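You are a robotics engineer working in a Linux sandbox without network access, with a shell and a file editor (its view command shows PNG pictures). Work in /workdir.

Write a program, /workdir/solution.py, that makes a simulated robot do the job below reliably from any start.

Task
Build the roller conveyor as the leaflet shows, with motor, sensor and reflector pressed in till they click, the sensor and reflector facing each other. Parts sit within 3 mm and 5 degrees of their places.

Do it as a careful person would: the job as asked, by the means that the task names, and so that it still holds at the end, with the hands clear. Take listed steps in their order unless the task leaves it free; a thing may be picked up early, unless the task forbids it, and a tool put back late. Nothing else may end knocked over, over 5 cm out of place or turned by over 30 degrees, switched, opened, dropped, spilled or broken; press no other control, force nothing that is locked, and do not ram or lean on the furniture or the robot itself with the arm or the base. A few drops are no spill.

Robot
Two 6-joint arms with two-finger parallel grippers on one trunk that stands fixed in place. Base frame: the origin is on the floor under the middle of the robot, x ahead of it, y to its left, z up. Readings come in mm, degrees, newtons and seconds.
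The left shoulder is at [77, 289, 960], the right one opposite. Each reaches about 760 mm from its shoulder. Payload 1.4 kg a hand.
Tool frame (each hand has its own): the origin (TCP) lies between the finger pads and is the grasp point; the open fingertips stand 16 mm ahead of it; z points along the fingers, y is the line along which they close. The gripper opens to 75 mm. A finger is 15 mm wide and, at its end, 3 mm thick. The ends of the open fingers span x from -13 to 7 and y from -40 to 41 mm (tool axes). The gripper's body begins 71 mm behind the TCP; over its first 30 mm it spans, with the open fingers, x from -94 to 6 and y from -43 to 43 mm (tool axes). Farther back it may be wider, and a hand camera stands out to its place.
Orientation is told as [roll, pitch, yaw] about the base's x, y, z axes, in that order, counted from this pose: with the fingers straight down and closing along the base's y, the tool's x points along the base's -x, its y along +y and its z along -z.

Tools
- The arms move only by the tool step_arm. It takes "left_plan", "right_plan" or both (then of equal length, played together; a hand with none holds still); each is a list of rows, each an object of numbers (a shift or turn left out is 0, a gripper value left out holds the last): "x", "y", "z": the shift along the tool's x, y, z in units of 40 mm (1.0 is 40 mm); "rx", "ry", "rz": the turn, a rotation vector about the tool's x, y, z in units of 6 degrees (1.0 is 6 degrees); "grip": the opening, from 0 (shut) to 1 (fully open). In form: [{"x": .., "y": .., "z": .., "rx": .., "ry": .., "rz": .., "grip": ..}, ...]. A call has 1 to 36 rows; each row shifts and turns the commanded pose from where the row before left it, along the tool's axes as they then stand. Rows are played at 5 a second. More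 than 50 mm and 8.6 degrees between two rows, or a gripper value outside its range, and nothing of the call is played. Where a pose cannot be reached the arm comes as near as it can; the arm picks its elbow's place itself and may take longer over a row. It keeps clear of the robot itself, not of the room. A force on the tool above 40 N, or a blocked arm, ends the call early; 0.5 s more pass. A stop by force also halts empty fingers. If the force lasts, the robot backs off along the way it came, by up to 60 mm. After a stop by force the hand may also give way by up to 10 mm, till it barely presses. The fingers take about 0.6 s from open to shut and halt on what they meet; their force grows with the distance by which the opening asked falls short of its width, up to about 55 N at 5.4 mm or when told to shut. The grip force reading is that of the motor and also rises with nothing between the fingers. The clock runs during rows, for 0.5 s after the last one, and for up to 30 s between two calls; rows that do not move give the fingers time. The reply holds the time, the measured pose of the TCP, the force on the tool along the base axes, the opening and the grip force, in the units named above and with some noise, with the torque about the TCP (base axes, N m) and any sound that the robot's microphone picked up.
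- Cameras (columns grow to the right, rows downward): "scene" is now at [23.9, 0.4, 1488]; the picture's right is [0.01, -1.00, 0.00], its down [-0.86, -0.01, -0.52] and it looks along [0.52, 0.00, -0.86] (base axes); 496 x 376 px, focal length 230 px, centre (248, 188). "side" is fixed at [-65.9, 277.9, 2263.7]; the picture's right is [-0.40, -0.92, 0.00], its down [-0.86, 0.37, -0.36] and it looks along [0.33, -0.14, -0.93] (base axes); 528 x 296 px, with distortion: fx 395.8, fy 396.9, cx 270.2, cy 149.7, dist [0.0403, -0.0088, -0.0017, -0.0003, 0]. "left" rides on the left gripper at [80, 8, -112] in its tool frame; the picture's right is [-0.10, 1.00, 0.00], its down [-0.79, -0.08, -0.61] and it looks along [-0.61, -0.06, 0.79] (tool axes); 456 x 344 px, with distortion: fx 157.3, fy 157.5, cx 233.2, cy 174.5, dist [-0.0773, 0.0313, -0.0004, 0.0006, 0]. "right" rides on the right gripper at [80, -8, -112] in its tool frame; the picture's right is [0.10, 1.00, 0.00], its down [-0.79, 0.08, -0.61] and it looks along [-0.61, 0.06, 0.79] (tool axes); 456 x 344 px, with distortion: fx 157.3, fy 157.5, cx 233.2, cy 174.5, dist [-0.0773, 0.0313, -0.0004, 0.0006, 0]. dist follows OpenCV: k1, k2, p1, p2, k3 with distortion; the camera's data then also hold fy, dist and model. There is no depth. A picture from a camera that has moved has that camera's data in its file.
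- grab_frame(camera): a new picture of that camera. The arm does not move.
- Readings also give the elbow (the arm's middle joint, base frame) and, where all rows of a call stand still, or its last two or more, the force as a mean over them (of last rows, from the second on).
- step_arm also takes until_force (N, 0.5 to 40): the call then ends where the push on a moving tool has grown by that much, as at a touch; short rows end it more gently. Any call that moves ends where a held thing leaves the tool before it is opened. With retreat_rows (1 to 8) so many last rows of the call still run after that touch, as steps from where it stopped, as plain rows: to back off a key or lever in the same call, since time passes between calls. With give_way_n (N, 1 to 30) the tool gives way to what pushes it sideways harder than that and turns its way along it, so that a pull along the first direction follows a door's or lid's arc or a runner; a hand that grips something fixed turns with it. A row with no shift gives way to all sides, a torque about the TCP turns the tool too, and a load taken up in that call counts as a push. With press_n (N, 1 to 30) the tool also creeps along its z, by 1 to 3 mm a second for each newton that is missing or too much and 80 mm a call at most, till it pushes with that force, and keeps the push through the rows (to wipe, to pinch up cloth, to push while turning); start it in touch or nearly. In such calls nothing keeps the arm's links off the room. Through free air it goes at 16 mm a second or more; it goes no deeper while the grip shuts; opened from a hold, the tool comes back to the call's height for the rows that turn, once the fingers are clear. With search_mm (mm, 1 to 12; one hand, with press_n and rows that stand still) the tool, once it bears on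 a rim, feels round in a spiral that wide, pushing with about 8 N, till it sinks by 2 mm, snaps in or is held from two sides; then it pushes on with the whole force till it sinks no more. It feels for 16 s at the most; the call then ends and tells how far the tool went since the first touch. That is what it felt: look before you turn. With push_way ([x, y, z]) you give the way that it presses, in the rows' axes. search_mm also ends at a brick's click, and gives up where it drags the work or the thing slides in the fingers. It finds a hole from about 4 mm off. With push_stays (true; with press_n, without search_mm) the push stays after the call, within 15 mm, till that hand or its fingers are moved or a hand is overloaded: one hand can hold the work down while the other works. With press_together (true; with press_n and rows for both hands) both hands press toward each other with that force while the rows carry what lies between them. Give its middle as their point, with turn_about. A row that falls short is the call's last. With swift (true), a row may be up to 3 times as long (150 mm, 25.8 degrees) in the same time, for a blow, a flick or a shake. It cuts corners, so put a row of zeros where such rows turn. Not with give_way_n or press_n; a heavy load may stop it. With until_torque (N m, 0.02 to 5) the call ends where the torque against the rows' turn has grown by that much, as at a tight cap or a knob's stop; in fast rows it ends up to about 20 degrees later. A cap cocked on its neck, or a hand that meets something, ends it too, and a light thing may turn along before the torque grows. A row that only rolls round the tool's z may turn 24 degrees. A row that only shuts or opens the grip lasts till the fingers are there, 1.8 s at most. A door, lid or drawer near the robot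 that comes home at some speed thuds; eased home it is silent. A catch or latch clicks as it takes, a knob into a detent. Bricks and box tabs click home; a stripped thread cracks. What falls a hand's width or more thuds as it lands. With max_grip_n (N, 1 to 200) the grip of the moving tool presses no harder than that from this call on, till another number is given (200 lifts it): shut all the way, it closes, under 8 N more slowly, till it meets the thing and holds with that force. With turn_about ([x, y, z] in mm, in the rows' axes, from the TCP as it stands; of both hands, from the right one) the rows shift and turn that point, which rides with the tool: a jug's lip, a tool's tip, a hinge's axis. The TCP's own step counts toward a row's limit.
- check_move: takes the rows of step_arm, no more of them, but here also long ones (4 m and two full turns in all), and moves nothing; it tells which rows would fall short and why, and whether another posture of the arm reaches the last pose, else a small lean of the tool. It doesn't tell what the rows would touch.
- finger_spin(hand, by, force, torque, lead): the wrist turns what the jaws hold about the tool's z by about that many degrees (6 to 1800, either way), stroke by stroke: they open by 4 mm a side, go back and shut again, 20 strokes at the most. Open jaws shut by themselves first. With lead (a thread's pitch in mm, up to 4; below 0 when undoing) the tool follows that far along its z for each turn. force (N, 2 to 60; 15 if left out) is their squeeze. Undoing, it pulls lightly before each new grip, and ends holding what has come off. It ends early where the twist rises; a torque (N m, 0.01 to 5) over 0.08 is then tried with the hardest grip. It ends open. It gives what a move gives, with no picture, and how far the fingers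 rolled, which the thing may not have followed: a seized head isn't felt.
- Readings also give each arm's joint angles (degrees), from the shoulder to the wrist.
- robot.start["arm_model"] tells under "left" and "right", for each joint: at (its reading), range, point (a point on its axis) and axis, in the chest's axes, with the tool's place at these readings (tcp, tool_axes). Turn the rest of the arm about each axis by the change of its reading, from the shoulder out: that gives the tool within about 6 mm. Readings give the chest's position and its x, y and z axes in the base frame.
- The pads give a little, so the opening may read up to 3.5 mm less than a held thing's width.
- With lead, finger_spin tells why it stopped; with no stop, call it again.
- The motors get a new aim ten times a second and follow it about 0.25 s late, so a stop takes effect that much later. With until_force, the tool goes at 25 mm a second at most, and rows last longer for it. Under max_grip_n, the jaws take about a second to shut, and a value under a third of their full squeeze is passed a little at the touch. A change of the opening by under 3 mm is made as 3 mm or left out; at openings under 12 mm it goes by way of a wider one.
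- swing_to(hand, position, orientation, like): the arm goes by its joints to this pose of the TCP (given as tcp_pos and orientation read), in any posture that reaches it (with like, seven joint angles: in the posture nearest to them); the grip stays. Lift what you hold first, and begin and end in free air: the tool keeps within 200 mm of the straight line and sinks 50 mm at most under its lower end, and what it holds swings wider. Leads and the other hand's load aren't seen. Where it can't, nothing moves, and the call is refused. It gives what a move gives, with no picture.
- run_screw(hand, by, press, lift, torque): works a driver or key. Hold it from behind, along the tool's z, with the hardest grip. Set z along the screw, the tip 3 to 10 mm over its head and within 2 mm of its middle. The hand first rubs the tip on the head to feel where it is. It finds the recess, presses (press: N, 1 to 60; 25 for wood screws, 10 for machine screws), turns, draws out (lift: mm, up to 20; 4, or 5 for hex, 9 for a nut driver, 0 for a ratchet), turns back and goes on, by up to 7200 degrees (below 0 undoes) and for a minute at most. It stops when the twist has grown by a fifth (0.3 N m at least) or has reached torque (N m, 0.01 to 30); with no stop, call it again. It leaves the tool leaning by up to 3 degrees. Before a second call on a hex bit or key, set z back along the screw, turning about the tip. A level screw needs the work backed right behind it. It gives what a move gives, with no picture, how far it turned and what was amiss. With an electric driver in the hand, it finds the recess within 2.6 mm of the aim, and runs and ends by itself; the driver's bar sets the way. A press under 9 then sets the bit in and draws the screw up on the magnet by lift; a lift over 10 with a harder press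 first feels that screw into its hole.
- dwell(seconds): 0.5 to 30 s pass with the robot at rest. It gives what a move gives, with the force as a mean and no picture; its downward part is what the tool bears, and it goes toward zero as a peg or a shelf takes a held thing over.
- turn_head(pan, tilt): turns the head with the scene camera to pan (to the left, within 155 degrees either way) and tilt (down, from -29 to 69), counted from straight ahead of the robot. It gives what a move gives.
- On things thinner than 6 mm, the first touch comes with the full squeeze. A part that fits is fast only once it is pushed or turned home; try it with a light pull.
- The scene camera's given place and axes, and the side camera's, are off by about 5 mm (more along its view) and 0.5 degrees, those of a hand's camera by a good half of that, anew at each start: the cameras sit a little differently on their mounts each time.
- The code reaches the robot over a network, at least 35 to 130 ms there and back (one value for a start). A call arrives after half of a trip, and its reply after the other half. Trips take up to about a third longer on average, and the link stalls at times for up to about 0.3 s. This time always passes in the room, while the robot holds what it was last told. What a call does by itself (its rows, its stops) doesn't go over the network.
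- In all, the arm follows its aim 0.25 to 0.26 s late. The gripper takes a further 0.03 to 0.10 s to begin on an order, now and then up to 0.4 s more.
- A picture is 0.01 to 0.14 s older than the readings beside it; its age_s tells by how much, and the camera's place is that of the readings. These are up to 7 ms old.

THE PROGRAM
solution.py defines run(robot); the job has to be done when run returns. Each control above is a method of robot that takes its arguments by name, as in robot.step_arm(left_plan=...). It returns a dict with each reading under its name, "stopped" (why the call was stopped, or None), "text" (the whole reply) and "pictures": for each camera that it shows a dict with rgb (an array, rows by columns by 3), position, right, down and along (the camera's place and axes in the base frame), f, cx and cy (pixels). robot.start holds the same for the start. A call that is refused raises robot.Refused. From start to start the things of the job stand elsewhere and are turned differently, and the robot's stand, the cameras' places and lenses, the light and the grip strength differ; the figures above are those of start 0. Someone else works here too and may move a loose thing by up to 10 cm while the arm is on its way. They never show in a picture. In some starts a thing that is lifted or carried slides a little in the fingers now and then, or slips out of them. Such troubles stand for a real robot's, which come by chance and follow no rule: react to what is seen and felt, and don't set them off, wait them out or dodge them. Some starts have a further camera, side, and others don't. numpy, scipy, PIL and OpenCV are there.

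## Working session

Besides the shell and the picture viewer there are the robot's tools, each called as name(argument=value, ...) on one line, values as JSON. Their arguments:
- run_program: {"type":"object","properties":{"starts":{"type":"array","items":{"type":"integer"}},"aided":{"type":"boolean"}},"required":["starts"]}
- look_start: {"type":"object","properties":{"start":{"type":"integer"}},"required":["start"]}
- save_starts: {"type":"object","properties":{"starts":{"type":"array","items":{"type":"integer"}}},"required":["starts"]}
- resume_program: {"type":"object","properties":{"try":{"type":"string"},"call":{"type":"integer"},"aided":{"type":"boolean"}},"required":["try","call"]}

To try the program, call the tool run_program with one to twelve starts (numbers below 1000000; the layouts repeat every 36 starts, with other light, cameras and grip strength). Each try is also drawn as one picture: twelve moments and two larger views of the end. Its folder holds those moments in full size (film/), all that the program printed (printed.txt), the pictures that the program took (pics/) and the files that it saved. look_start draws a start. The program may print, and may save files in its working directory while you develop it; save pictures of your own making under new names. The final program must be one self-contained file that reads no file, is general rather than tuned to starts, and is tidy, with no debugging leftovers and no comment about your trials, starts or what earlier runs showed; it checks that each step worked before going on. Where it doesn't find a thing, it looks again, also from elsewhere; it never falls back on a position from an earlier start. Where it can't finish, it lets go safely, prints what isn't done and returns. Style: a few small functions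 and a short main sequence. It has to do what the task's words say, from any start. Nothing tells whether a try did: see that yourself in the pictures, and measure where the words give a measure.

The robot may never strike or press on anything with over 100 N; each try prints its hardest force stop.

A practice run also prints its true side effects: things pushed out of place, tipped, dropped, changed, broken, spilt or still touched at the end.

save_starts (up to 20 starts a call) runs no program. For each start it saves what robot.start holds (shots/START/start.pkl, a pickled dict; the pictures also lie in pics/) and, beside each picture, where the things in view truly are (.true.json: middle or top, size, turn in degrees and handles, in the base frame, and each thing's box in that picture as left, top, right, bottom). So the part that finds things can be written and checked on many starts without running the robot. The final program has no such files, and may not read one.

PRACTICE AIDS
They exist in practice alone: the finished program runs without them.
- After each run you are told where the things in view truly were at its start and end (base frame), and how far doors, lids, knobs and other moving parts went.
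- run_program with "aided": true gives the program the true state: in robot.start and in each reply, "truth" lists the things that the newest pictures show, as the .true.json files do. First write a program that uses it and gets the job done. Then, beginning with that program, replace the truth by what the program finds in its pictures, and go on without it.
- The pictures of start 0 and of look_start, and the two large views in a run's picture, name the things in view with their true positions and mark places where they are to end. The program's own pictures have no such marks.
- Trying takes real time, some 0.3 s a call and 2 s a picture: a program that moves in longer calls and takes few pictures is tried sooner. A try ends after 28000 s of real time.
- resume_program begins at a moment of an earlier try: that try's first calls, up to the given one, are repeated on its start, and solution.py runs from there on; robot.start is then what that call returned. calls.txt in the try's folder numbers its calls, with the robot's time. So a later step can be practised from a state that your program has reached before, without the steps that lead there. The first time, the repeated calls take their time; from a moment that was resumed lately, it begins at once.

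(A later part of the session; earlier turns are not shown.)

```bash
cd /workdir; cat src/p1_base.py src/p2_arm.py src/p3_shapes.py
```

```text
"""Build the roller conveyor of the leaflet with two arms and their hand cameras."""
import contextlib
import copy
import itertools
import re
from collections import namedtuple

import cv2
import numpy as np
from numpy.linalg import inv, norm

cv2.setNumThreads(1)

TABLE = 740.0
DOWN = np.diag([-1.0, 1.0, -1.0, 1.0])     # tool axes with the fingers straight down


class Trouble(Exception):
    """A step did not work."""


# ---------------------------------------------------------------- poses (4 x 4, mm and degrees)

def shift(x=0.0, y=0.0, z=0.0):
    x, y, z = np.broadcast_arrays(x, y, z)
    T = np.tile(np.eye(4), x.shape + (1, 1))
    T[..., :3, 3] = np.stack([x, y, z], -1)
    return T


def turn(axis, degrees):
    a = np.radians(degrees)
    i, j = ('xyz'.index(axis) + 1) % 3, ('xyz'.index(axis) + 2) % 3
    T = np.tile(np.eye(4), np.shape(a) + (1, 1))
    T[..., i, i] = T[..., j, j] = np.cos(a)
    T[..., j, i], T[..., i, j] = np.sin(a), -np.sin(a)
    return T


def flat(x, y, z, yaw):
    return shift(x, y, z) @ turn('z', yaw)


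def twist(v):
    """The pose of a small motion: shift in mm, rotation vector in radians."""
    T = shift(*v[:3])
    T[:3, :3] = cv2.Rodrigues(np.array(v[3:], float))[0]
    return T


def untwist(T):
    return np.r_[T[:3, 3], cv2.Rodrigues(np.ascontiguousarray(T[:3, :3]))[0].ravel()]


def apply(T, points):
    return points @ np.swapaxes(T[..., :3, :3], -1, -2) + T[..., None, :3, 3]


def yaw_of(T):
    return np.degrees(np.arctan2(T[..., 1, 0], T[..., 0, 0]))


def gap(A, B):
    """How far apart two poses are, in mm and in degrees."""
    d = untwist(inv(A) @ B)
    return norm(d[:3]), np.degrees(norm(d[3:]))


# ---------------------------------------------------------------- the arms

class Chain:
    """Kinematics of one arm. Joints count alike for both arms, from the upright reference posture."""

    REFERENCE = np.array([0, 0, 90, 90, 90, 0.0])
    USED = [0, 1, 3, 4, 5, 6]

    def __init__(self, start, side):
        model = start['arm_model'][side]
        points, axes = (np.array(model[k], float)[self.USED] for k in ('point', 'axis'))
        points += start['chest position']
        tcp = np.add(model['tcp'], start['chest position'])
        for i, angle in enumerate(self.REFERENCE - np.array(model['at'])[self.USED]):
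            R = cv2.Rodrigues(axes[i] * np.radians(angle))[0]
            tcp = R @ (tcp - points[i]) + points[i]
            points[i + 1:] = (points[i + 1:] - points[i]) @ R.T + points[i]
            axes[i + 1:] = axes[i + 1:] @ R.T
        self.sign = np.sign(axes.sum(1))
        self.base = np.r_[points[0, :2], points[1, 2]]
        self.place = shift(*self.base)
        wrist = np.r_[points[3, :2], points[4, 2]]
        self.links = np.diff([self.base, points[1], points[2], points[3], wrist, tcp], axis=0) * [1, 0, 1]
        self.low, self.high = np.sort(self.joints(np.array(model['range']).T), axis=0)

    def joints(self, reading):
        return (np.array(reading)[..., self.USED] - self.REFERENCE) * self.sign

    def frames(self, q):
        """The frames of the six joints and of the tool."""
        q = np.asarray(q, float)
        T, out = self.place, []
        for i, (axis, link) in enumerate(zip('zyyyxz', [np.zeros(3), *self.links[:4], np.zeros(3)])):
            T = T @ shift(*link) @ turn(axis, q[..., i])
            out.append(T)
        return np.stack(out + [T @ shift(*self.links[4]) @ DOWN], -3)

    def pose(self, q):
        return self.frames(q)[..., 6, :, :]

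    def solve(self, T):
        """Joint angles for tool poses, NaN where the arm is too short."""
        W = inv(self.place) @ T @ DOWN @ shift(*-self.links[4])
        x, y, z = np.moveaxis(W[..., :3, 3], -1, 0)
        heading = np.arctan2(y, x)
        M = turn('z', -np.degrees(heading)) @ W
        pitch = np.arctan2(M[..., 0, 2], M[..., 2, 2])
        r = np.hypot(x, y) - self.links[0, 0] - self.links[3, 2] * np.sin(pitch)
        z = z - self.links[3, 2] * np.cos(pitch)
        a, b = norm(self.links[1]), norm(self.links[2])
        with np.errstate(invalid='ignore'):
            bend = np.arccos((r * r + z * z - a * a - b * b) / (2 * a * b))
        shoulder = np.arctan2(r, z) - np.arctan2(b * np.sin(bend), a + b * np.cos(bend))
        elbow = bend - np.arctan2(self.links[2, 0], self.links[2, 2])
        return np.degrees(np.stack([heading, shoulder, elbow, pitch - shoulder - elbow,
                                    -np.arcsin(np.clip(M[..., 1, 2], -1, 1)),
                                    np.arctan2(M[..., 1, 0], M[..., 1, 1])], -1))

    def levers(self, q, point):
        """Rows of [motion of the point in mm, axis] for a radian of each joint."""
        F = self.frames(q)[..., :6, :, :]
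        axes = np.stack([F[..., i, :3, k] for i, k in enumerate([2, 1, 1, 1, 0, 2])], -2)
        return np.concatenate([np.cross(axes, np.asarray(point)[..., None, :] - F[..., :3, 3]), axes], -1)


STIFFNESS = np.array([80, 80, 80, 10, 10, 10]) * 1000.0      # N mm per radian
PLAY = np.array([0.17, 0, 0, 0, 0, 0])                       # degrees that a motor turns either way before its link follows


def paced(path, top=8.0):
    """Joint vectors along a path, one a row, that gather speed and lose it gently."""
    path = np.array(path)
    way = np.r_[0, np.cumsum(np.abs(np.diff(path, axis=0) * [1, 1, 1, 1.3, 1.3, 0.9]).max(1) + 1e-9)]
    steps = [0.5]
    while 2 * sum(steps) < way[-1]:
        steps.append(min(steps[-1] + 1.3, top))
    marks = np.cumsum(steps + steps[::-1] if way[-1] > 0.6 else [1])
    return list(np.array([np.interp(marks * way[-1] / marks[-1], way, joint) for joint in path.T]).T)


class Drive:
    """Moves one arm's joints, as they are read. Friction makes each joint trail its aim by a band."""

    def __init__(self, robot, side):
        self.robot, self.side = robot, side
        self.model = Chain(robot.start, side)
        self.q = self.reading = self.aim = self.model.joints(robot.start[side + '_joint angles'])
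        self.read(robot.start)
        self.bias = np.zeros(6)      # the middle of the band, from the reading
        self.clicked = False
        self.lost = False            # after a stop the aim is known only roughly

    def read(self, reply):
        roll, pitch, yaw = reply[self.side + '_orientation']
        T = shift(*reply[self.side + '_tcp_pos']) @ turn('z', yaw) @ turn('y', pitch) @ turn('x', roll) @ DOWN
        rough, fine = self.model.joints(reply[self.side + '_joint angles']), self.model.solve(T)
        self.accept(fine if np.abs(fine - rough).max() < 0.3 else rough)
        self.width = reply[self.side + '_grip_width']

    def accept(self, reading):
        self.reading, self.q = reading, np.clip(self.q, reading - PLAY, reading + PLAY)

    @property
    def band(self):
        reach = norm(self.model.frames(self.q)[3, :2, 3] - self.model.base[:2])
        return np.array([0.47, np.interp(reach, (270, 490), (0.95, 1.5)), 0.7, 0.62, 0.6, 0.5])

    def grip(self, opening):
        self.play([self.aim] * 2, opening)

    def relax(self):
        """Stop pushing."""
        self.play(np.linspace(self.aim, self.q + self.bias, 3)[1:])

    def bend(self, force, point):
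        """How far the joints' springs bend when a point that rides with the tool pushes with this force."""
        return np.degrees(self.model.levers(self.q, apply(self.model.pose(self.q), point[None])[0])[:, :3] @ force / STIFFNESS)

    def push(self, *bends):
        """Press on what the tool touches, by aiming each joint beyond its place."""
        aims = self.q + self.bias + bends + np.clip(3 * np.array(bends), -self.band, self.band)
        self.play([*np.linspace(self.aim, aims[0], 5)[1:], *aims, aims[-1]])

    def swing(self, q):
        """Go to these joints through free air; afterwards the aim is known exactly."""
        T = self.model.pose(q) @ DOWN
        angles = np.degrees([np.arctan2(T[2, 1], T[2, 2]), -np.arcsin(T[2, 0]), np.arctan2(T[1, 0], T[0, 0])])
        like = np.insert(q * self.model.sign + Chain.REFERENCE, 2, 0).tolist()
        with contextlib.suppress(self.robot.Refused):
            self.read(self.robot.swing_to(hand=self.side, position=T[:3, 3].tolist(), orientation=angles.tolist(), like=like))
            self.aim, self.bias, self.lost = q, np.zeros(6), False

    def play(self, aims, opening=None):
        """Send the aim through these joint vectors, one row each or more where a step is too long."""
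        rows, last = [], self.aim
        for aim in np.clip(aims, self.model.low + 1, self.model.high - 1):
            poses = self.model.pose(np.linspace(last, aim, 9))
            mm, degrees = 8 * np.max([gap(A, B) for A, B in zip(poses, poses[1:])], 0)
            count = int(max(mm / 45, degrees / 8, np.abs(aim - last).max() / 9)) + 1
            rows += list(np.linspace(last, aim, count + 1)[1:])
            last = aim
        for first in range(0, len(rows), 36):
            part = np.array([self.aim] + rows[first:first + 36])
            poses = self.model.pose(part)
            steps = [untwist(T) / np.repeat([40, np.radians(6)], 3) for T in inv(poses[:-1]) @ poses[1:]]
            plan = [dict(zip(('x', 'y', 'z', 'rx', 'ry', 'rz'), s.tolist())) for s in steps]
            if opening is not None:
                plan[0]['grip'] = float(opening) / 75
            reply = self.robot.step_arm(**{self.side + '_plan': plan})
            self.read(reply)
            self.aim = part[-1]
            self.clicked |= bool(re.search('heard:.*(snap|click)', reply['text']))
            trace(self, part, reply)  #dbg
            if reply['stopped']:
                self.aim, self.bias, self.lost = self.reading, np.zeros(6), True
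            if reply['stopped'] or 'out of reach' in reply['text']:
                raise Trouble(f'the {self.side} arm was held up')

    def follow(self, path, opening=None, bend=None):
        """Lead the joints along a path, each aim ahead of its joint by the band. In free air, learn where that lies."""
        band, before, last, lead, aims = self.band, self.q, self.q, np.zeros(6), []
        for q in path:
            goes = np.abs(q - last) > [0.03, 0.04, 0.04, 0.06, 0.06, 0.08]
            lead, last = np.where(goes, np.sign(q - last) * band, lead), np.where(goes, q, last)
            aims.append(last + lead + self.bias + (0 if bend is None else bend))
        self.play(aims + aims[-1:], opening)
        if bend is None:
            ahead = self.aim - self.q
            went = ((self.q - before) * lead > 0) & (np.abs(self.q - before) > 0.1) & (np.abs(lead) >= band)
            self.bias = np.clip(self.bias + 0.4 * went * (ahead - lead - self.bias), ahead - 1.4 * band, ahead + 1.4 * band)
# ---------------------------------------------------------------- shapes of the things

class Solid:
    """A convex polygon drawn out along an axis."""

    def __init__(self, colour, polygon, low, high, axis=2, smooth=False):
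        polygon = np.array(polygon, np.float32)
        polygon = polygon if cv2.contourArea(polygon, True) > 0 else polygon[::-1]
        e = np.eye(3)[axis]
        ring = polygon @ np.eye(3)[[(axis + 1) % 3, (axis + 2) % 3]]
        A, B = ring + low * e, ring + high * e
        N = np.cross(np.roll(ring, -1, 0) - ring, e)
        N /= norm(N, axis=1)[:, None]
        self.colour, self.corners, self.axis = colour, np.r_[A, B], e
        self.planes = np.r_[np.c_[N, (N * A).sum(1)], [np.r_[e, high], np.r_[-e, -low]]]
        self.edges = []      # two ends, the normals of the two faces, whether it shows only as an outline
        for i in range(len(N)):
            self.edges += [(A[i - 1], A[i], N[i - 1], -e, False), (B[i - 1], B[i], N[i - 1], e, False),
                           (A[i], B[i], N[i - 1], N[i], smooth)]

    def holds(self, points, slack=0.0):
        return (points @ self.planes[:, :3].T - self.planes[:, 3]).max(1) < slack

    def patches(self, step):
        """Rows of [point, normal, area] spread over the faces."""
        for plane in self.planes:
            n = plane[:3]
            u = np.roll(self.axis, 1) if abs(n @ self.axis) > 0.5 else self.axis
            axes = np.array([u, np.cross(n, u)])
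            face = self.corners[np.abs(self.corners @ n - plane[3]) < 1e-3] @ axes.T
            size = np.ptp(face, axis=0)
            counts = np.ceil(size / step).astype(int)
            cells = (np.array(list(np.ndindex(*counts))) + 0.5) * size / counts + face.min(0)
            for point in cells @ axes + n * plane[3]:
                if self.holds(point[None], 1e-3)[0]:
                    yield np.r_[point, n, (size / counts).prod()]


def box(colour, x, y, z):
    """Each extent is a pair of bounds or a half width."""
    (x0, x1), (y0, y1) = [(-v, v) if np.isscalar(v) else v for v in (x, y)]
    return Solid(colour, [(x0, y0), (x1, y0), (x1, y1), (x0, y1)], *z)


def circle(a, b, radius, count):
    t = np.arange(count) * 2 * np.pi / count
    return np.c_[np.cos(t), np.sin(t)] * radius * (1 + (np.pi / count) ** 2 / 4) + (a, b)


def rod(colour, a, b, radius, low, high, axis=2, count=8):
    return Solid(colour, circle(a, b, radius, count), low, high, axis, smooth=True)


def socket(colour, x, y, outer, wall, z):
    (x0, x1), (y0, y1) = (x - outer[0], x + outer[0]), (y - outer[1], y + outer[1])
    return ([box(colour, (x0, x1), span, z) for span in ((y0, y0 + wall), (y1 - wall, y1))]
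            + [box(colour, span, (y0 + wall, y1 - wall), z) for span in ((x0, x0 + wall), (x1 - wall, x1))])


def hole(x, y, z, radius):
    """The edges round a hole in a level face."""
    points, up = np.c_[circle(x, y, radius, 10), np.full(10, z)], np.array([0, 0, 1.0])
    return [(points[i - 1], points[i], up, up, False) for i in range(10)]


class Shape:
    """Points along the edges and on the faces of some solids, to be compared with pictures."""

    def __init__(self, solids, marks=(), step=5.0):
        self.solids = solids
        self.corners = np.concatenate([s.corners for s in solids])
        self.middle = (self.corners.min(0) + self.corners.max(0)) / 2
        self.radius = norm(self.corners - self.middle, axis=1).max()
        rows = []
        for a, b, n1, n2, smooth in [e for s in solids for e in s.edges] + list(marks):
            length = norm(b - a)
            count = max(1, round(length / step))
            rows += [np.r_[a + (b - a) * (k + 0.5) / count, (b - a) / length, n1, n2, smooth, length / count]
                     for k in range(count)]
        rows = np.array(rows)
        P, t, n1, n2 = (rows[:, i:i + 3] for i in (0, 3, 6, 9))
        bend = (n1 * n2).sum(1)[:, None]
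        across = [(m * bend - n) / np.sqrt(np.maximum(1 - bend ** 2, 1e-9)) for m, n in ((n1, n2), (n2, n1))]
        first, second = self.holds(P + 0.05 * (n1 + across[0])), self.holds(P + 0.05 * (n2 + across[1]))
        ahead = self.holds(P + 0.05 * (n1 + n2))
        keep = (~first & ~second & ~ahead) | ((first ^ second) & ahead & (rows[:, 12] == 0))
        self.points, self.tangents, self.normals = P[keep], t[keep], np.stack([n1, n2])[:, keep]
        self.smooth, self.lengths, self.drawn = rows[keep, 12] > 0, rows[keep, 13], bend[keep, 0] > 0.999
        faces = [(row, s.colour) for s in solids for row in s.patches(step if step < 4 else 2 * step)]
        faces = [(row, colour) for row, colour in faces if not self.holds(row[None, :3] + 0.05 * row[3:6])[0]]
        self.patches, self.colours = np.array([f[0] for f in faces]), np.array([f[1] for f in faces])

    def holds(self, points):
        return np.any([s.holds(points) for s in self.solids], 0)

    def hides(self, eye, points, grow=-0.08):
        """Which points the solids hide from the eye, all in the shape's frame."""
        hidden = np.zeros(len(points), bool)
        for solid in self.solids:
            N, d = solid.planes[:, :3], solid.planes[:, 3:] + grow
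            here, there = N @ points.T - d, (N @ eye)[:, None] - d
            t = here / (here - there + 1e-12)
            enter = np.where(here > 0, np.where(there > 0, 2, t), 0).max(0)
            hidden |= enter < np.where((here <= 0) & (there > 0), t, 1).min(0)
        return hidden


def bed_shape():
    solids = [box('slate', 140, 105, (-7.5, 0))]
    solids += [rod('steel', x, y, 2.5, 0, 12.6) for x in (-80, 80) for y in (-61, 61)]
    solids += socket('red', 40, 88, (10.5, 10.5), 3, (0, 12.2)) + socket('blue', 40, -88, (10.5, 10.5), 3, (0, 12.2))
    return Shape(solids + socket('steel', -80, 0, (17.6, 23.7), 2.4, (0, 4.6)))


def frame_shape():
    cuts = [(-106, 2.4)] + [(x, 3.4) for x in SLOTS] + [(106, 2.4)]
    ends = [-120] + [x + s * w for x, w in cuts for s in (-1, 1)] + [120]
    teeth = [Solid('steel', [(42.7, a), (55.1, a), (58.3, a + 2), (58.3, b - 2), (55.1, b), (42.7, b)], -3, 3, axis=1)
             for a, b in zip(ends[::2], ends[1::2])]
    pins = [rod('steel', x, 0, 2.5, 58.3, 69.7) for x in (-60, 60)]
    return Shape([box('steel', 120, 3, (0, 42.7)), box('steel', 120, (3, 26), (0, 5))] + teeth + pins,
                 hole(-80, 15, 5, 3.6) + hole(80, 15, 5, 3.6))


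def roller_shape(colour):
    return Shape([rod(colour, 0, 0, 11, -40.5, 40.5, axis=0, count=16)]
                 + [rod('steel', 0, 0, 2.5, *span, axis=0) for span in ((-52, -40.5), (40.5, 52))], step=4)


def motor_shape():
    return Shape([box('black', 20, 14, (0, 30)), box('steel', 11, 14.1, (8.6, 30.1)),
                  rod('orange', 0, 21, 13, 25, 37, axis=0, count=16)], step=3)


def post_shape(*head):
    return Shape([box('steel', 7, 7, (0, 10)), box('steel', 12, 12, (10, 14)), box('steel', 7, 7, (14, 74)), *head], step=3)


def leaflet_shape():
    face = np.array([(0, 0), (265, 135), (264, 137), (-1, 2)])
    return Shape([Solid('paper', face, -210, 210, axis=1)], step=12)


def grasps(width, points, pitches, spins=(0, 180), facing=np.eye(4)):
    """Tool poses on a part, with the pads' middle at these (x, z), each with its width and its cost."""
    return [(facing @ shift(x, 0, z) @ turn('z', spin) @ turn('y', pitch) @ DOWN @ shift(z=-PAD), width,
             extra + (min(abs(pitch), 45) / 30) ** 2)
            for x, z, extra in points for spin in spins for pitch in pitches]


def give(leans, skews=(0,), lean_cost=1.0):
    """Leans and skews of the hand which a part follows as the fingers shut, cheapest first, with their cost."""
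    return sorted([(lean, skew, lean_cost * (lean / 12) ** 2 + (skew / 12) ** 2 + bool(lean or skew))
                   for lean in leans for skew in skews], key=lambda option: option[2])


def tipped(degrees, half_width):
    """A part's pose on one of its long bottom edges, from which it falls flat, and the cost of that."""
    edge = shift(y=-np.sign(degrees) * half_width)
    return edge @ turn('x', degrees) @ inv(edge), (degrees / 15) ** 2


class Kind:
    """What all things of one sort share. Parts lie along their x; posts face along it."""

    def __init__(self, name, shape, bulk, grips=(), slack=give([0]), rests=(np.eye(4),), tips=(), half_turn=False):
        self.name, self.shape, self.slack, self.rests, self.half_turn = name, shape, slack, rests, half_turn
        self.tips = [(np.eye(4), 0), *tips]
        self.twins = [np.eye(4)] + [turn('z', 180)] * (not half_turn)      # turns after which it looks much the same
        self.marking = ()                        # the light and the dark colour that tell these apart
        self.bulk = np.array(bulk, float)        # rounded boxes: middle, half size, radius
        self.balls = np.c_[shape.points[::4], np.zeros(len(shape.points[::4]))]
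        self.grips, self.widths, self.costs = [np.array(v) for v in zip(*grips)] or [None] * 3


MOUNT_POSE = shift(z=820)
PAD = 8.0                                        # the pads' middle lies this far ahead of the TCP
SLOTS = [-80, -40, 0, 40, 80]
PITCHES = [-50, -42, -34, -26, -18, -9, 0, 12, 24, 34]
ALL_ROUND = range(-180, 180, 9)
LEANS, SKEWS = [0, -10, 10, -20, 20, -30, 30], [0, -15, 15, -30, 30]
STEEP_PITCHES = [-66, -58] + PITCHES + [44]
POST_BULK = [(0, 0, 37, 7, 7, 37, 0), (0, 0, 12, 12, 12, 2, 0)]

BED = Kind('bed', bed_shape(), [(0, 0, -15, 140, 105, 15, 0), (40, 88, 6, 10.5, 10.5, 6, 0),
                                (40, -88, 6, 10.5, 10.5, 6, 0), (-80, 0, 2, 17.6, 23.7, 2.6, 0)]
           + [(x, y, 6, 0, 0, 6, 2.5) for x in (-80, 80) for y in (-61, 61)], rests=[shift(z=11.3)])
LEAFLET = Kind('leaflet', leaflet_shape(), [(100 + z / 4, 0, z + 13, 100 - z / 4, 212, 14, 0) for z in range(0, 260, 27)])
MOUNT = Kind('mount', Shape([box('black', 160, 430, (0, 70))], step=60), [(0, 0, 35, 165, 430, 38, 0)])
CRADLE = Kind('cradle', Shape([box('wood', 115, 35, (0, 9))], step=7), [(0, 0, 6, 115, 35, 6.5, 0)], half_turn=True)
STAND = Kind('stand', Shape([box('wood', 60, 25, (0, 8))]), [(0, 0, 4, 60, 25, 4, 0), (0, 0, 9, 44, 12, 9, 0)],
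             half_turn=True)
FRAME = Kind('side frame', frame_shape(),
             [(0, 0, 29.5, 120, 3, 29.5, 0), (0, 14.5, 2.5, 120, 11.5, 2.5, 0)]
             + [(x, 0, 63, 0, 0, 4.5, 2.5) for x in (-60, 60)],
             grasps(6, [(x, 40, (x / 40) ** 2) for x in (0, -20, 20, -55, 55, -95, 95)], PITCHES), give(LEANS, SKEWS))
RAIL = Kind('guide rail', Shape([box('yellow', 95, 7, (0, 16))], hole(-60, 0, 16, 3) + hole(60, 0, 16, 3)),
            [(0, 0, 8, 95, 7, 8, 0)],
            grasps(14, [(x, 11, (x / 30) ** 2) for x in (0, -30, 30, -70, 70)], PITCHES),
            give(LEANS, SKEWS), half_turn=True)
ROLLER, DRIVE_ROLLER = (
    Kind(name, roller_shape(colour), [(0, 0, 0, 34, 0, 0, 11), (0, 0, 0, 50, 0, 0, 2.5)],
         grasps(22, [(x, z, (x / 15) ** 2 + (z / 3) ** 2) for x in (0, -25, 25) for z in (0, 2.5, 4.5)], PITCHES),
         give(LEANS, SKEWS + [-45, 45], 0.5), [shift(z=11)], [tipped(a, 0) for a in (-20, 20)], True)
    for name, colour in (('steel roller', 'steel'), ('drive roller', 'green')))
STOP = Kind('end stop', Shape([box('red', 56, 1.8, (14, 59.8)), box('red', 41.4, 7, (0, 14)),
                               box('black', 30, 5.5, (42, 60))], step=4),
            [(0, 0, 37, 56, 2, 23, 0), (0, 0, 7, 41.5, 7, 7, 0), (0, 0, 51, 30, 5.5, 9, 0)],
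            grasps(11, [(x, 50, (x / 15) ** 2) for x in (0, -18, 18)], PITCHES), give(LEANS, SKEWS), half_turn=True)
MOTOR = Kind('motor', motor_shape(), [(0, 0, 15, 20, 14, 15, 0), (31, 0, 21, 3, 8, 8, 4)],
             grasps(28, [(0, 20, 0)], STEEP_PITCHES)
             + grasps(57, [(0, 0, 1)], ALL_ROUND, facing=flat(8.5, 0, 19, 90))
             + [g for s in (-90, 90) for g in grasps(30, [(0, 3, 0)], STEEP_PITCHES, facing=shift(z=15) @ turn('x', s))],
             give(LEANS[:5], SKEWS), [np.eye(4), shift(z=31.7) @ turn('y', -5.1) @ turn('x', 180)]
             + [shift(z=14) @ turn('x', s) for s in (-90, 90)],
             [tipped(a, 14) for a in (-25, -12, 12, 25)])
SENSOR = Kind('sensor', post_shape(box('blue', 13, 10, (74, 104)), box('paper', (-9.3, 0.5), 2.9, (104, 104.2)),
                                   Solid('paper', [(0.5, -7.7), (11.4, 0), (0.5, 7.7)], 104, 104.2)),
              POST_BULK + [(1, 0, 89, 14, 10, 15, 0)],
              grasps(20, [(0, 88, 0)], STEEP_PITCHES) + grasps(14, [(0, 55, 1)], STEEP_PITCHES[:4], (0, 90, 180, 270))
              + grasps(27, [(0.5, 92, 1)], STEEP_PITCHES, (90, 270)), give([0, -6, 6]))
REFLECTOR = Kind('reflector', post_shape(box('black', 5, 14, (74, 104)), box('red', (5, 7), 13, (75, 103))),
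                 POST_BULK + [(1, 0, 89, 6, 14, 15, 0)],
                 grasps(28, [(0, 88, 0.5)], STEEP_PITCHES) + grasps(14, [(0, 55, 1)], STEEP_PITCHES[:4], (0, 90, 180, 270))
                 + grasps(12, [(1, 88, 0)], STEEP_PITCHES, (90, 270)), give([0, -6, 6]))
LEAFLET.twins, MOTOR.twins = [np.eye(4)], [shift(z=15) @ turn('x', a) @ shift(z=-15) for a in (0, 90, 180, 270)]
MOTOR.marking, SENSOR.marking, REFLECTOR.marking = ('steel', 'black'), ('paper', 'blue'), ('red', 'black')


class Thing:
    def __init__(self, kind, pose):
        self.kind, self.pose = kind, pose
        self.fitted = False
        self.sure = kind in (BED, LEAFLET, MOUNT)      # others have to be seen from near by first
        self.votes = 0.0         # for each of its twins, from close views
        self.failed = []         # grasps that did not work on it

    @property
    def middle(self):
        return apply(self.pose, self.kind.shape.middle[None])[0]

    def spots(self, count=12):
        """Some points spread over the thing."""
        points = self.kind.shape.points
        return apply(self.pose, points[np.linspace(0, len(points) - 1, count).astype(int)])
```

```bash
cd /workdir; cat src/p4_plan.py src/p6_hand.py
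```

```text
# ---------------------------------------------------------------- where a hand can go

Bulk = namedtuple('Bulk', 'bulk')
FINGER = [(14.5, -7, 3), (8, -12, 4.3), (0, -16, 5.7), (-11, -24, 7.7), (-23, -35, 12.5), (-36, -49, 18), (-48, -72, 23)]
SWEPT = 6.0                                      # room, in mm, that the bulky parts of an arm keep


def finger_balls(opening):
    """Balls [x, y, z, radius] that fill the fingers; FINGER holds their z, back edge and thickness."""
    balls = np.array([(x, side, z, thick / 2) for z, back, thick in FINGER for side in (-1, 1)
                      for x in np.linspace(back + thick / 2, 5.5 - thick / 2, int((5 - back) / max(thick, 7)) + 2)])
    balls = np.tile(balls, np.shape(opening) + (1, 1))
    balls[..., 1] *= np.expand_dims(opening, -1) / 2 + balls[..., 3]
    return balls


BODY_BALLS = np.array([(x, y, z, 13) for x in range(-84, 0, 20) for y in (-32, -11, 11, 32) for z in (-68, -92)]
                      + [(80, 0, -112, 20), (55, 0, -120, 14), (30, 0, -120, 14), (-44, 0, -130, 45)], float)
BULKY = 7 + len(BODY_BALLS)                      # so many of an arm's balls are not its fingers'


def moved(T, balls):
    centres = apply(T, balls[..., :3])
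    return np.concatenate([centres, np.broadcast_to(balls[..., 3:], centres.shape[:-1] + (1,))], -1)


def arm_balls(chain, q, opening):
    """Balls that fill the arm from the elbow to the fingertips."""
    F = chain.frames(q)
    links = [moved(F[..., 2, :, :], np.array([(x, 0, 60.0, 45) for x in range(60, 250, 45)])),
             moved(F[..., 4, :, :], np.array([(0, 0, 0.0, 42), (45, 0, 0, 38)])), moved(F[..., 6, :, :], BODY_BALLS)]
    links = np.concatenate(links, -2) + [0, 0, 0, SWEPT]
    return np.concatenate([links, moved(F[..., 6, :, :], finger_balls(opening))], -2)


def clearance(balls, things, floor=TABLE):
    """The least gap from each set of balls to the table and these things, if it is under 60 mm."""
    P, r = balls[..., :3].reshape(-1, 3), balls[..., 3].ravel()
    gaps = np.minimum(P[:, 2] - floor - r, 60)
    for thing in things:
        local, bulk = apply(inv(thing.pose), P), thing.kind.bulk
        reach = (np.abs(bulk[:, :3]) + bulk[:, 3:6] + bulk[:, 6:]).max(0)
        near = np.flatnonzero((np.abs(local) - reach).max(1) - r < gaps)
        for box in bulk:
            d = np.abs(local[near] - box[:3]) - box[3:6]
            gaps[near] = np.minimum(gaps[near], norm(np.maximum(d, 0), axis=1) + np.minimum(d.max(1), 0) - box[6] - r[near])
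    return gaps.reshape(balls.shape[:-1]).min(-1)


def screened(eyes, points, things):
    """The share of these points that the things' bulk hides from each eye."""
    hidden = np.zeros((len(eyes), len(points)), bool)
    for thing in things:
        a, b = apply(inv(thing.pose), eyes)[:, None], apply(inv(thing.pose), points)
        for box in thing.kind.bulk:
            t = np.array([(box[:3] + side * (box[3:6] + 0.8 * box[6]) - a) / (b - a + 1e-9) for side in (-1, 1)])
            hidden |= np.maximum(t.min(0).max(-1), 0) < np.minimum(t.max(0).min(-1), 0.98)
    return hidden.mean(1)


GUARDED = np.array([(91, 9, -122, 20, 0), (0, 18, -57, 24, 1), (-36, 0, -52, 53, 0), (-80, 21, -78, 37, 0), (-79, 4, -64, 38, 1),
                    (-1, -4, 9, 25, 1), (1, 7, -29, 24, 1), (-52, 0, -125, 47, 0)], float)      # balls; some ride on a finger
KEEP_OUT = Thing(Bulk(np.array([(0, 0, 827, 147, 430, 27, 0)])), np.eye(4))


def off_mount(arm, q, openings):
    """The gap between a hand and the robot's mount by the robot's own reckoning. It refuses to close that."""
    balls = GUARDED[:, :4] + np.multiply.outer(np.outer(openings / 2, GUARDED[:, 4]), [0, 1, 0, 0])
    return clearance(moved(arm.model.pose(arm.as_read(q)), np.hstack([balls, balls * [1, -1, 1, 1]])), [KEEP_OUT], 0)


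def strain(chain, q):
    """Grows as joints come near their limits or the arm gets straight; infinite beyond."""
    low = np.maximum(chain.low + 5, [-100, -35, -66, -180, -70, -180])
    room = np.minimum(q - low, np.minimum(chain.high - 5, [100, 100, 80, 0, 70, 180]) - q)
    cost = np.maximum(1 - room / [18, 18, 21, 18, 18, 18], 0) ** 2 @ [4, 4, 24, 4, 4, 4] + (q[..., 5] / 120) ** 2 / 2
    return np.where((room > 0).all(-1), cost, np.inf)


def effort(arm, poses, openings, things, safety=0.8):
    """The cost of having the tool at these poses: strain, and nearness to things."""
    q = arm.chain.solve(poses).reshape(-1, 6)
    openings = np.broadcast_to(openings, poses.shape[:-2]).ravel()
    cost = strain(arm.chain, q)
    reached = np.flatnonzero(np.isfinite(cost))
    shaky = [t for t in things if t.kind in (FRAME, STOP, SENSOR, REFLECTOR) and not t.fitted]
    for some in np.split(reached, range(500, len(reached), 500)):
        balls = arm_balls(arm.chain, q[some], openings[some])
        gaps = clearance(balls, things)
        cost[some] += np.where(gaps > safety, 3 * np.maximum(1 - (gaps - safety) / 4.2, 0) ** 2, np.inf)
        some, bulky = some[gaps > safety], balls[gaps > safety, :BULKY]
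        cost[some] += 12 * np.maximum(1 - clearance(np.hstack([bulky, bulky + [0, 0, 25, 0]]), shaky, 0) / 22, 0) ** 2
        some = some[(bulky[..., 0] - bulky[..., 3]).min(1) < 230]
        cost[some] += 14 * np.maximum(1 - off_mount(arm, q[some], openings[some]) / 15, 0) ** 2
    return cost.reshape(poses.shape[:-2])


# ---------------------------------------------------------------- which grasp takes a part to its place

REGRASP = 6.0                                    # the cost of setting a part down again

Take = namedtuple('Take', 'cost arm grasp tool opening')


def opened(width, margin):
    return np.minimum(width + 2 * margin, 75)


def best_take(arms, part, after, things):
    """The cheapest way to grasp the part, given what each arm and grasp will cost afterwards."""
    kind, best = part.kind, Take(np.inf, arms[0], 0, None, None)
    exact = part.pose @ kind.grips
    pads = exact @ shift(z=PAD)
    about = flat(*pads[:, :3, 3].T, np.degrees(np.arctan2(pads[:, 0, 1], -pads[:, 1, 1])))
    drawbacks = kind.costs + 8 * screened((exact @ shift(80, 0, -112))[:, :3, 3], part.spots(), things)
    np.add.at(drawbacks, part.failed, 3)
    for lean, skew, extra in kind.slack:
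        tools = about @ turn('z', skew) @ turn('x', lean) @ inv(about) @ exact
        for (arm, later), (margin, penalty) in itertools.product(zip(arms, after), ((10, 0), (5, 1))):
            cost = later + drawbacks + extra + penalty
            worth = np.flatnonzero(cost < best.cost)
            wide = opened(kind.widths[worth], margin + abs(skew) / 3 + abs(lean) / 5)
            cost = cost[worth] + effort(arm, tools[worth], wide, things + [part])
            if (cost < best.cost).any():
                i = cost.argmin()
                best = Take(cost[i], arm, worth[i], tools[worth[i]], wide[i])
    return best


def put_costs(arms, kind, places, things):
    """The cost of letting go at each of these poses of the part, by place, arm and grasp."""
    return np.stack([effort(arm, places[:, None] @ kind.grips, opened(kind.widths, 4), things) for arm in arms], 1)


def free_places(part, things, rim):
    """Poses in which the part could be set down: for each turn and each strip of the table, where there is most room."""
    x, y = np.moveaxis(np.mgrid[250:601:25, -475:575:25], 0, -1).reshape(-1, 7, 6, 2).swapaxes(0, 1).reshape(7, -1, 2).T
    planes, balls, places = Solid('table', rim[::20, :2], 0, 1).planes[:-2], part.kind.balls, [np.zeros((0, 4, 4))]
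    rests = [r for r in part.kind.rests if r[2, 2] > 0.9 or r[2, 2] > part.pose[2, 2] - 0.5 and norm(r[2, :3] - part.pose[2, :3]) < 1.7]
    for rest, yaw in itertools.product(rests, range(0, 360, 30)):
        poses = flat(x, y, TABLE, yaw) @ rest
        spread = moved(poses, balls[::len(balls) // 24])
        room = clearance(spread, things, 0)
        inside = (planes[:, 3] - apply(poses, balls[::len(balls) // 12, :3]) @ planes[:, :3].T).min((-1, -2))
        worth = np.where((room > 18) & (inside > 35), room + np.minimum(inside, 80) / 4 - np.hypot(x - 370, y) / 8, -np.inf)
        places.append(poses[worth.argmax(0), np.arange(7)][np.isfinite(worth.max(0))])
    return np.concatenate(places)


class Plan:
    """What it costs to bring a part to one of its seats, from each way of holding it."""

    def __init__(self, cell, part, seats, entry):
        self.arms, self.things, self.rim = cell.arms, cell.besides(part), cell.rim
        self.part, self.seats, self.entry = part, seats, entry
        grips, openings = part.kind.grips, opened(part.kind.widths, 4)
        self.seated = np.array([self.seating(arm, grips, openings).min(0) for arm in self.arms])

    def seating(self, arm, tools, openings, safety=0.8):
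        """The cost of putting the part in, by seat and grasp."""
        poses = self.seats[:, None] @ tools
        above = arm.chain.solve(shift(z=self.entry) @ poses)
        return effort(arm, poses, openings, self.things, safety) + strain(arm.chain, above) / 2

    def detours(self):
        """Poses for letting go over the table, the cost of going on from each, and the cost of that way by grasp."""
        kind, spots = self.part.kind, free_places(self.part, self.things, self.rim)
        again = put_costs(self.arms, kind, spots, self.things) + kind.costs + REGRASP
        places = np.concatenate([spots @ tip for tip, _ in kind.tips])
        extra = np.repeat([cost for _, cost in kind.tips], len(spots))
        puts, held = put_costs(self.arms, kind, places, self.things), np.inf
        for _ in range(3):
            onward = np.tile((again + np.minimum(held, self.seated)).min((1, 2)), len(kind.tips)) + extra
            held = (puts + onward[:, None, None]).min(0, initial=np.inf)
        return places, onward, held

    def take(self):
        """The grasp to begin with: one that also suits a seat, or else one that leads there by way of the table."""
        take = best_take(self.arms, self.part, self.seated, self.things)
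        if take.cost > REGRASP + 3:
            take = best_take(self.arms, self.part, np.minimum(self.seated, self.detours()[2]), self.things)
        return take
# ---------------------------------------------------------------- an arm with its camera

def finger_edges(opening):
    """Points on the fingers' outlines, in the tool's frame."""
    rows = []
    for a, b, count in (((4.9, 2.9, 16), (5.3, 7.7, -11.3), 6), ((5.3, 7.7, -11.3), (5.4, 22.9, -48), 10),
                        ((-12.2, -0.14, 8.8), (-49, 1.9, -32), 12)):
        for side in (1, -1):
            ends = (np.array([a, b]) + [0, opening / 2, 0]) * [1, side, 1]
            step = (ends[1] - ends[0]) / count
            rows += [np.r_[ends[0] + (k + 0.5) * step, step / norm(step), norm(step), 1] for k in range(count)]
    rows = np.array(rows)
    return Edges(rows[:, :3], rows[:, 3:6], rows[:, 6], rows[:, 7])


SHOULDER, WRIST = np.eye(6)[[1, 5]]
SCATTER = np.array([0.08, 0.15, 0.18, 0.14, 0.08, 0.08])     # degrees by which a joint misses a small move


class Arm(Drive):
    """An arm whose readings are corrected by what its camera has seen. Poses and joints here are the true ones."""

    def __init__(self, robot, side):
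        super().__init__(robot, side)
        self.chain = Chain(robot.start, side)
        self.mount = inv(self.model.pose(self.reading)) @ camera_pose(robot.start['pictures'][side])
        self.errors = np.zeros(24)    # joint offsets, their sag under the arm's weight, camera's and base's misplacement
        self.table = None            # the table's colour to this camera
        self.load = None             # the thing in the hand
        self.grasp = None            # which of its grasps that is
        self.hold = None             # its pose in the tool's frame
        self.partner = None          # the other arm

    def true_joints(self, q, errors=None):
        errors = self.errors if errors is None else errors
        weight = self.model.levers(q, (self.model.pose(q) @ shift(-40, 0, -90))[..., :3, 3])[..., 2]
        return q + errors[:6] + errors[6:12] * weight / 400

    def camera(self, q, errors=None):
        errors = self.errors if errors is None else errors
        base = self.model.place @ twist(errors[18:]) @ inv(self.model.place)
        return base @ self.model.pose(self.true_joints(q, errors)) @ twist(errors[12:18]) @ self.mount

    def as_read(self, joints):
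        q = joints - self.errors[:6]
        return q + joints - self.true_joints(q)

    @property
    def joints(self):
        return self.true_joints(self.q)

    @property
    def pose(self):
        return self.chain.pose(self.joints)

    @property
    def held(self):
        return self.pose @ self.hold

    def balls(self, postures):
        return arm_balls(self.chain, np.array(postures), np.full(len(postures), self.width + 2))

    def room(self, postures, opening, things):
        """The least gap to the things in each posture."""
        openings = np.full(len(postures), opening)
        return np.minimum(clearance(arm_balls(self.chain, postures, openings), things),
                          np.maximum(off_mount(self, postures, openings) - 3, 0.5))

    def body(self, postures, margin=0):
        """The room that this arm takes up in some postures, as a thing for the other arm to keep clear of."""
        upper = moved(self.chain.frames(postures[0])[1], np.array([(0, 0, z, 55.0) for z in (90, 180, 264)]))
        balls = np.r_[upper, self.balls(postures)[:, np.r_[:BULKY, BULKY:115:4]].reshape(-1, 4)]
        return Thing(Bulk(np.c_[balls[:, :3], 0 * balls[:, :3], balls[:, 3] + margin]), np.eye(4))

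    def look(self):
        """A view from the hand's camera, with both hands masked out."""
        view = View(self.robot.grab_frame(camera=self.side)['pictures'][self.side])
        q = self.model.solve(view.pose @ inv(self.mount))
        self.accept(q if np.abs(q - self.reading).max() < 3 else self.reading)
        view.q, view.opening, view.pose = self.q, self.width, self.camera(self.q)
        for side in (1, -1):
            finger = [(x, side * (self.width / 2 + y), z) for z, back, thick in [(16, -6, 3)] + FINGER[3:] + [(-58, -94, 26)]
                      for x in (back, 5.5) for y in (0, thick)]
            view.outline(apply(self.pose, np.array(finger)), view.mask, grow=1)
        view.outline(apply(self.pose, box('black', (-94, 8), 46, (-101, -55)).corners), view.mask)
        view.cover(self.partner.balls([self.partner.joints])[0])
        return view

    def joints_for(self, poses):
        joints = self.chain.solve(np.array(poses))
        if np.isnan(joints).any():
            raise Trouble(f'the {self.side} arm does not reach')
        return joints

    def glide(self, poses, bend=None):
        """Move the tool through these poses."""
        self.follow(self.as_read(np.array(paced([self.joints, *self.joints_for(poses)], 3))), bend=bend)

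    def pressing(self, force):
        """The bend of the joints that makes the held part push with this force."""
        return self.bend(np.array(force, float), self.hold[:3, 3])

    def miss(self, goal, point):
        """The twist, about a point, that is still wanting to a pose."""
        return untwist(shift(*-point) @ goal @ inv(self.pose) @ shift(*point))

    def nudge(self, goal, point, within, arms, way=(0, 0, 1)):
        """Move the tool towards a pose, as judged at a point, with those joints that are worth their scatter.

        Turns count with the arms as levers; a miss along the way on which the tool will come down counts little.
        Return False if it is near enough already."""
        scale = np.diag([1, 1, 0.5 if way[2] == 1 else 0.2, *arms])
        scale[:2, 2] = -np.divide(way[:2], way[2])
        levers, miss = scale @ self.chain.levers(self.joints, point).T * np.pi / 180, scale @ self.miss(goal, point)
        if norm(miss) < within:
            return False
        options = []
        for used in np.array(list(itertools.product((0, 1), repeat=6))[1:]):
            step = np.linalg.lstsq(levers * used, miss, rcond=None)[0]
            options.append((norm(levers @ step - miss) ** 2 + norm(levers * used * SCATTER) ** 2, step))
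        self.follow(paced([self.q, self.q + min(options, key=lambda option: option[0])[1]], 3))
        note('nudge', miss[:3], miss[3:], list(min(options, key=lambda option: option[0])[1]))  #dbg
        return True

    def settle(self, goal, within, arms=(20, 20, 20)):
        for round_ in range(5):
            self.nudge(goal, goal[:3, 3], within * max(1, round_ - 1), arms)

    def rub(self, force):
        """Press the held part down while a growing sideways force circles round, so that it finds its way in."""
        angles, sizes = np.arange(30) * 0.63, np.r_[np.linspace(1, 2.6, 27), 1.5, 0.5, 0]
        self.push(*[self.pressing((size * np.cos(a), size * np.sin(a), -force)) + WRIST * size * np.sin(1.5 * a) / 3
                    for a, size in zip(angles, sizes)])

    def dip(self, depth, point):
        """Lower a point on the tool by the shoulder alone. The other joints stay stuck, so the way is exact."""
        angle = np.degrees(-depth / self.chain.levers(self.joints, point)[1, 2])
        self.follow(np.linspace(self.q, self.q + SHOULDER * angle, 5)[1:], bend=0)

    def over(self, tool, height):
        """The pose at a height over a tool pose, drawn in if need be."""
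        return self.chain.pose(self.raised(self.joints_for(tool), tool[2, 3] + height)[-1]) if height > 0 else shift(z=height) @ tool

    def rise(self, height, opening=None):
        path = self.raised(self.joints, self.pose[2, 3] + height)
        self.follow(self.as_read(np.array(paced(path, 3))), opening)

    def raised(self, joints, height):
        """Postures that lift the tool straight up to a height, drawn in as far as the arm's length asks."""
        T, path = self.chain.pose(joints), [joints]
        inward = self.chain.base[:2] - T[:2, 3]
        pulls = np.outer(np.arange(0, 200, 3), inward / norm(inward)).T
        for rise in np.linspace(0, height - T[2, 3], max(0, int(np.ceil((height - T[2, 3]) / 35))) + 1)[1:]:
            options = self.chain.solve(shift(*pulls, rise) @ T)
            path += list(np.clip(options[options[:, 2] > min(joints[2], -60)][:1], self.chain.low + 4, self.chain.high - 4))
        return path

    def tucked(self, joints):
        T = shift(*self.chain.base[:2], 0) @ turn('z', joints[0]) @ flat(340, 0, TABLE + 250, joints[5] * -1) @ DOWN
        return self.chain.solve(T)

    def route(self, goal, things):
        """The lowest way to these joints on which the arm and its load keep clear of all things."""
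        options = [(height, ()) for height in (0, 90, 140, 190, 250)] + [(250, tucks) for tucks in ((0,), (1,), (0, 1))]
        best, partner = (-np.inf, None), self.partner.body([self.partner.joints], 15)
        for height, tucks in options:
            up, down = self.raised(self.joints, TABLE + height), self.raised(goal, TABLE + height)[::-1]
            corners = [up[-1]] + [self.tucked((self.joints, goal)[i]) for i in tucks] + [down[0]]
            across = np.concatenate([np.linspace(a, b, int(np.abs(b - a).max() / 1.5) + 2)
                                     for a, b in zip(corners, corners[1:])])
            room = np.minimum(self.room(across, self.width + 2, things),
                              clearance(self.balls([*up, *across[::2], *down]), [partner], 0).min())
            if self.load:
                room = np.minimum(room, clearance(moved(self.chain.pose(across) @ self.hold, self.load.kind.balls), things))
            if room.min() > best[0]:
                best = room.min(), paced(up, 5) + paced(corners) + paced(down, 5)
            if room.min() > 35:
                break
        if best[0] < 0:
            raise Trouble(f'no clear way for the {self.side} arm')
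        return best[1]

    def travel(self, pose, things, opening=None):
        self.bias = self.bias * (0.2 if gap(self.pose, pose)[0] > 200 else 1)
        self.follow(self.as_read(np.array(self.route(self.joints_for(pose), things))), opening)
        if self.lost and self.room([self.joints], 75, things) > 50 and not self.load:
            self.swing(self.q)

    def rest_pose(self):
        side = np.sign(self.chain.base[1])
        return flat(200, 560 * side, 980, 60 * side) @ DOWN


def viewpoint(arm, points, distance, things, screens, swivel=0, slant=20, safety=25, across=None):
    """A clear and easy tool pose from which the camera sees some points past the screens, and its cost.

    The view is to come from a side (swivel), or else to cross another line of sight."""
    target = points.mean(0)
    heading = np.degrees(np.arctan2(*(target - arm.chain.base)[1::-1]))
    yaw, pitch, aim, scale = (v.ravel() for v in np.meshgrid(range(-90, 91, 15), range(-56, 33, 8), (2, 12, 22), (1, 1.2, 1.5, 1.9)))
    eye = shift(*arm.mount[:3, 3]) @ turn('y', -aim) @ shift(z=distance * scale)
    poses = shift(*target) @ turn('z', heading + yaw) @ turn('y', pitch) @ DOWN @ shift(*-eye[:, :3, 3].T)
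    eyes = (poses @ arm.mount)[:, :3, 3]
    if across is None:
        cost = ((aim - pitch - slant) / 15) ** 2 + ((yaw - swivel) / 35) ** 2 + 10 * (scale - 1)
    else:
        cost = ((aim - pitch - slant) / 25) ** 2 + 12 * ((eyes - target) @ across / (distance * scale)) ** 2 + 5 * (scale - 1)
    cost += ((aim - 14) / 15) ** 2 + strain(arm.chain, arm.chain.solve(poses))
    best = np.inf, 0
    for some in np.split(np.argsort(cost), range(200, len(cost), 200)):
        if cost[some[0]] < best[0]:
            total = cost[some] + effort(arm, poses[some], 75, things, safety) + 12 * screened(eyes[some], points, screens)
            best = min(best, (total.min(), some[total.argmin()]))
    return poses[best[1]], best[0]


# ---------------------------------------------------------------- calibration on the bed

ERROR_MEANS = np.r_[np.zeros(7), -0.25, -0.2, -0.6, -1.2, np.zeros(9), -3, 0, -0.014, 0]
ERROR_SPREADS = np.r_[1.5, 0.8, 0.8, 2.5, 2.5, 2.5, 0.01, 0.2, 0.25, 0.3, 0.8, 0.01,
                      3, 3, 3, 0.004, 0.004, 0.004, 11, 9, 3, 0.006, 0.006, 1e-4]

Sighting = namedtuple('Sighting', 'q relative root')     # joints as read, the bed from the camera, and its weight


def root_of(information):
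    return np.linalg.cholesky(information + 1e-9 * np.eye(6)).T


def sight_bed(view, bed, others):
    """Where the camera sees the bed, when the arm may still be some degrees off."""
    leeway, eye, fits = (15, 15, 15, 4, 4, 4), view.pose, []
    for a, b in sorted(itertools.product(range(-9, 10, 3), repeat=2), key=norm):
        view.pose = eye @ turn('x', a) @ turn('y', b)
        found = fit([view], [bed], bed.pose, leeway, COARSE, others)
        fits.append((found.quality * found.size, inv(found.motion) @ view.pose))
        if found.quality > 0.65 and found.size > 100:
            break
    view.pose = max(fits, key=lambda f: f[0])[1]
    found = fit([view], [bed], bed.pose, leeway, FINE, others)
    view.pose = inv(found.motion) @ view.pose
    return Sighting(view.q, inv(view.pose) @ bed.pose, root_of(found.information)) if found.quality > 0.55 else None


def sight_fingers(arm, views):
    """How the camera sits on the hand, from the fingers' outlines: a twist and its weight."""
    views = [copy.copy(view) for view in views]
    for view in views:
        view.pose = arm.mount
    found = fit(views, [], np.eye(4), (2, 2, 3, 0.25, 0.25, 0.25), COARSE[2:] + FINE[3:],
                edges=[finger_edges(view.opening) for view in views])
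    return untwist(inv(found.motion)), root_of(found.information) * np.sqrt(3 / len(views))


def calibrate(arm, sightings, fingers, bed):
    """Set the arm's errors so that it puts the bed where that is, from every viewpoint."""
    def misfit(errors):
        cameras = arm.camera(np.array([s.q for s in sightings]), errors)
        rows = [0.5 * s.root @ untwist(inv(camera @ s.relative) @ bed.pose) for s, camera in zip(sightings, cameras)]
        return np.concatenate(rows + [fingers[1] @ (errors[12:18] - fingers[0]), (errors - ERROR_MEANS) / ERROR_SPREADS])

    slopes = np.array([misfit(arm.errors + step) for step in np.diag(ERROR_SPREADS) / 100] - misfit(arm.errors)).T * 100
    for _ in range(8):
        rest = misfit(arm.errors)
        pull = slopes.T / np.sqrt(1 + (rest / 2) ** 2)
        arm.errors = arm.errors - ERROR_SPREADS * np.linalg.solve(pull @ slopes, pull @ rest)
    arm.chain.place = arm.model.place @ twist(arm.errors[18:])


BED_VIEWS = [(360, 0, 20), (300, 60, 40), (300, -60, 40), (270, 70, 0), (270, -70, 0), (250, 0, 45), (250, 0, -5),
             (230, 90, 22), (230, -90, 22)]      # distance, swivel and slant


def learn_arm(arm, bed, things):
    """Look at the bed from all sides and calibrate the arm. Return whether enough views have shown it."""
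    views, sightings = [], []
    for distance, swivel, slant in BED_VIEWS:
        pose, cost = viewpoint(arm, bed.middle[None], distance, things, [], swivel, slant, 20 if len(sightings) > 1 else 50)
        if np.isfinite(cost):
            with contextlib.suppress(Trouble):
                arm.travel(pose, things)
            views.append(arm.look())
            sighting = sight_bed(views[-1], bed, [t for t in things if t is not bed])
            if sighting:
                sightings.append(sighting)
                calibrate(arm, sightings, sight_fingers(arm, views), bed)
    arm.table = table_colour(views)
    return len(sightings) > 3
```

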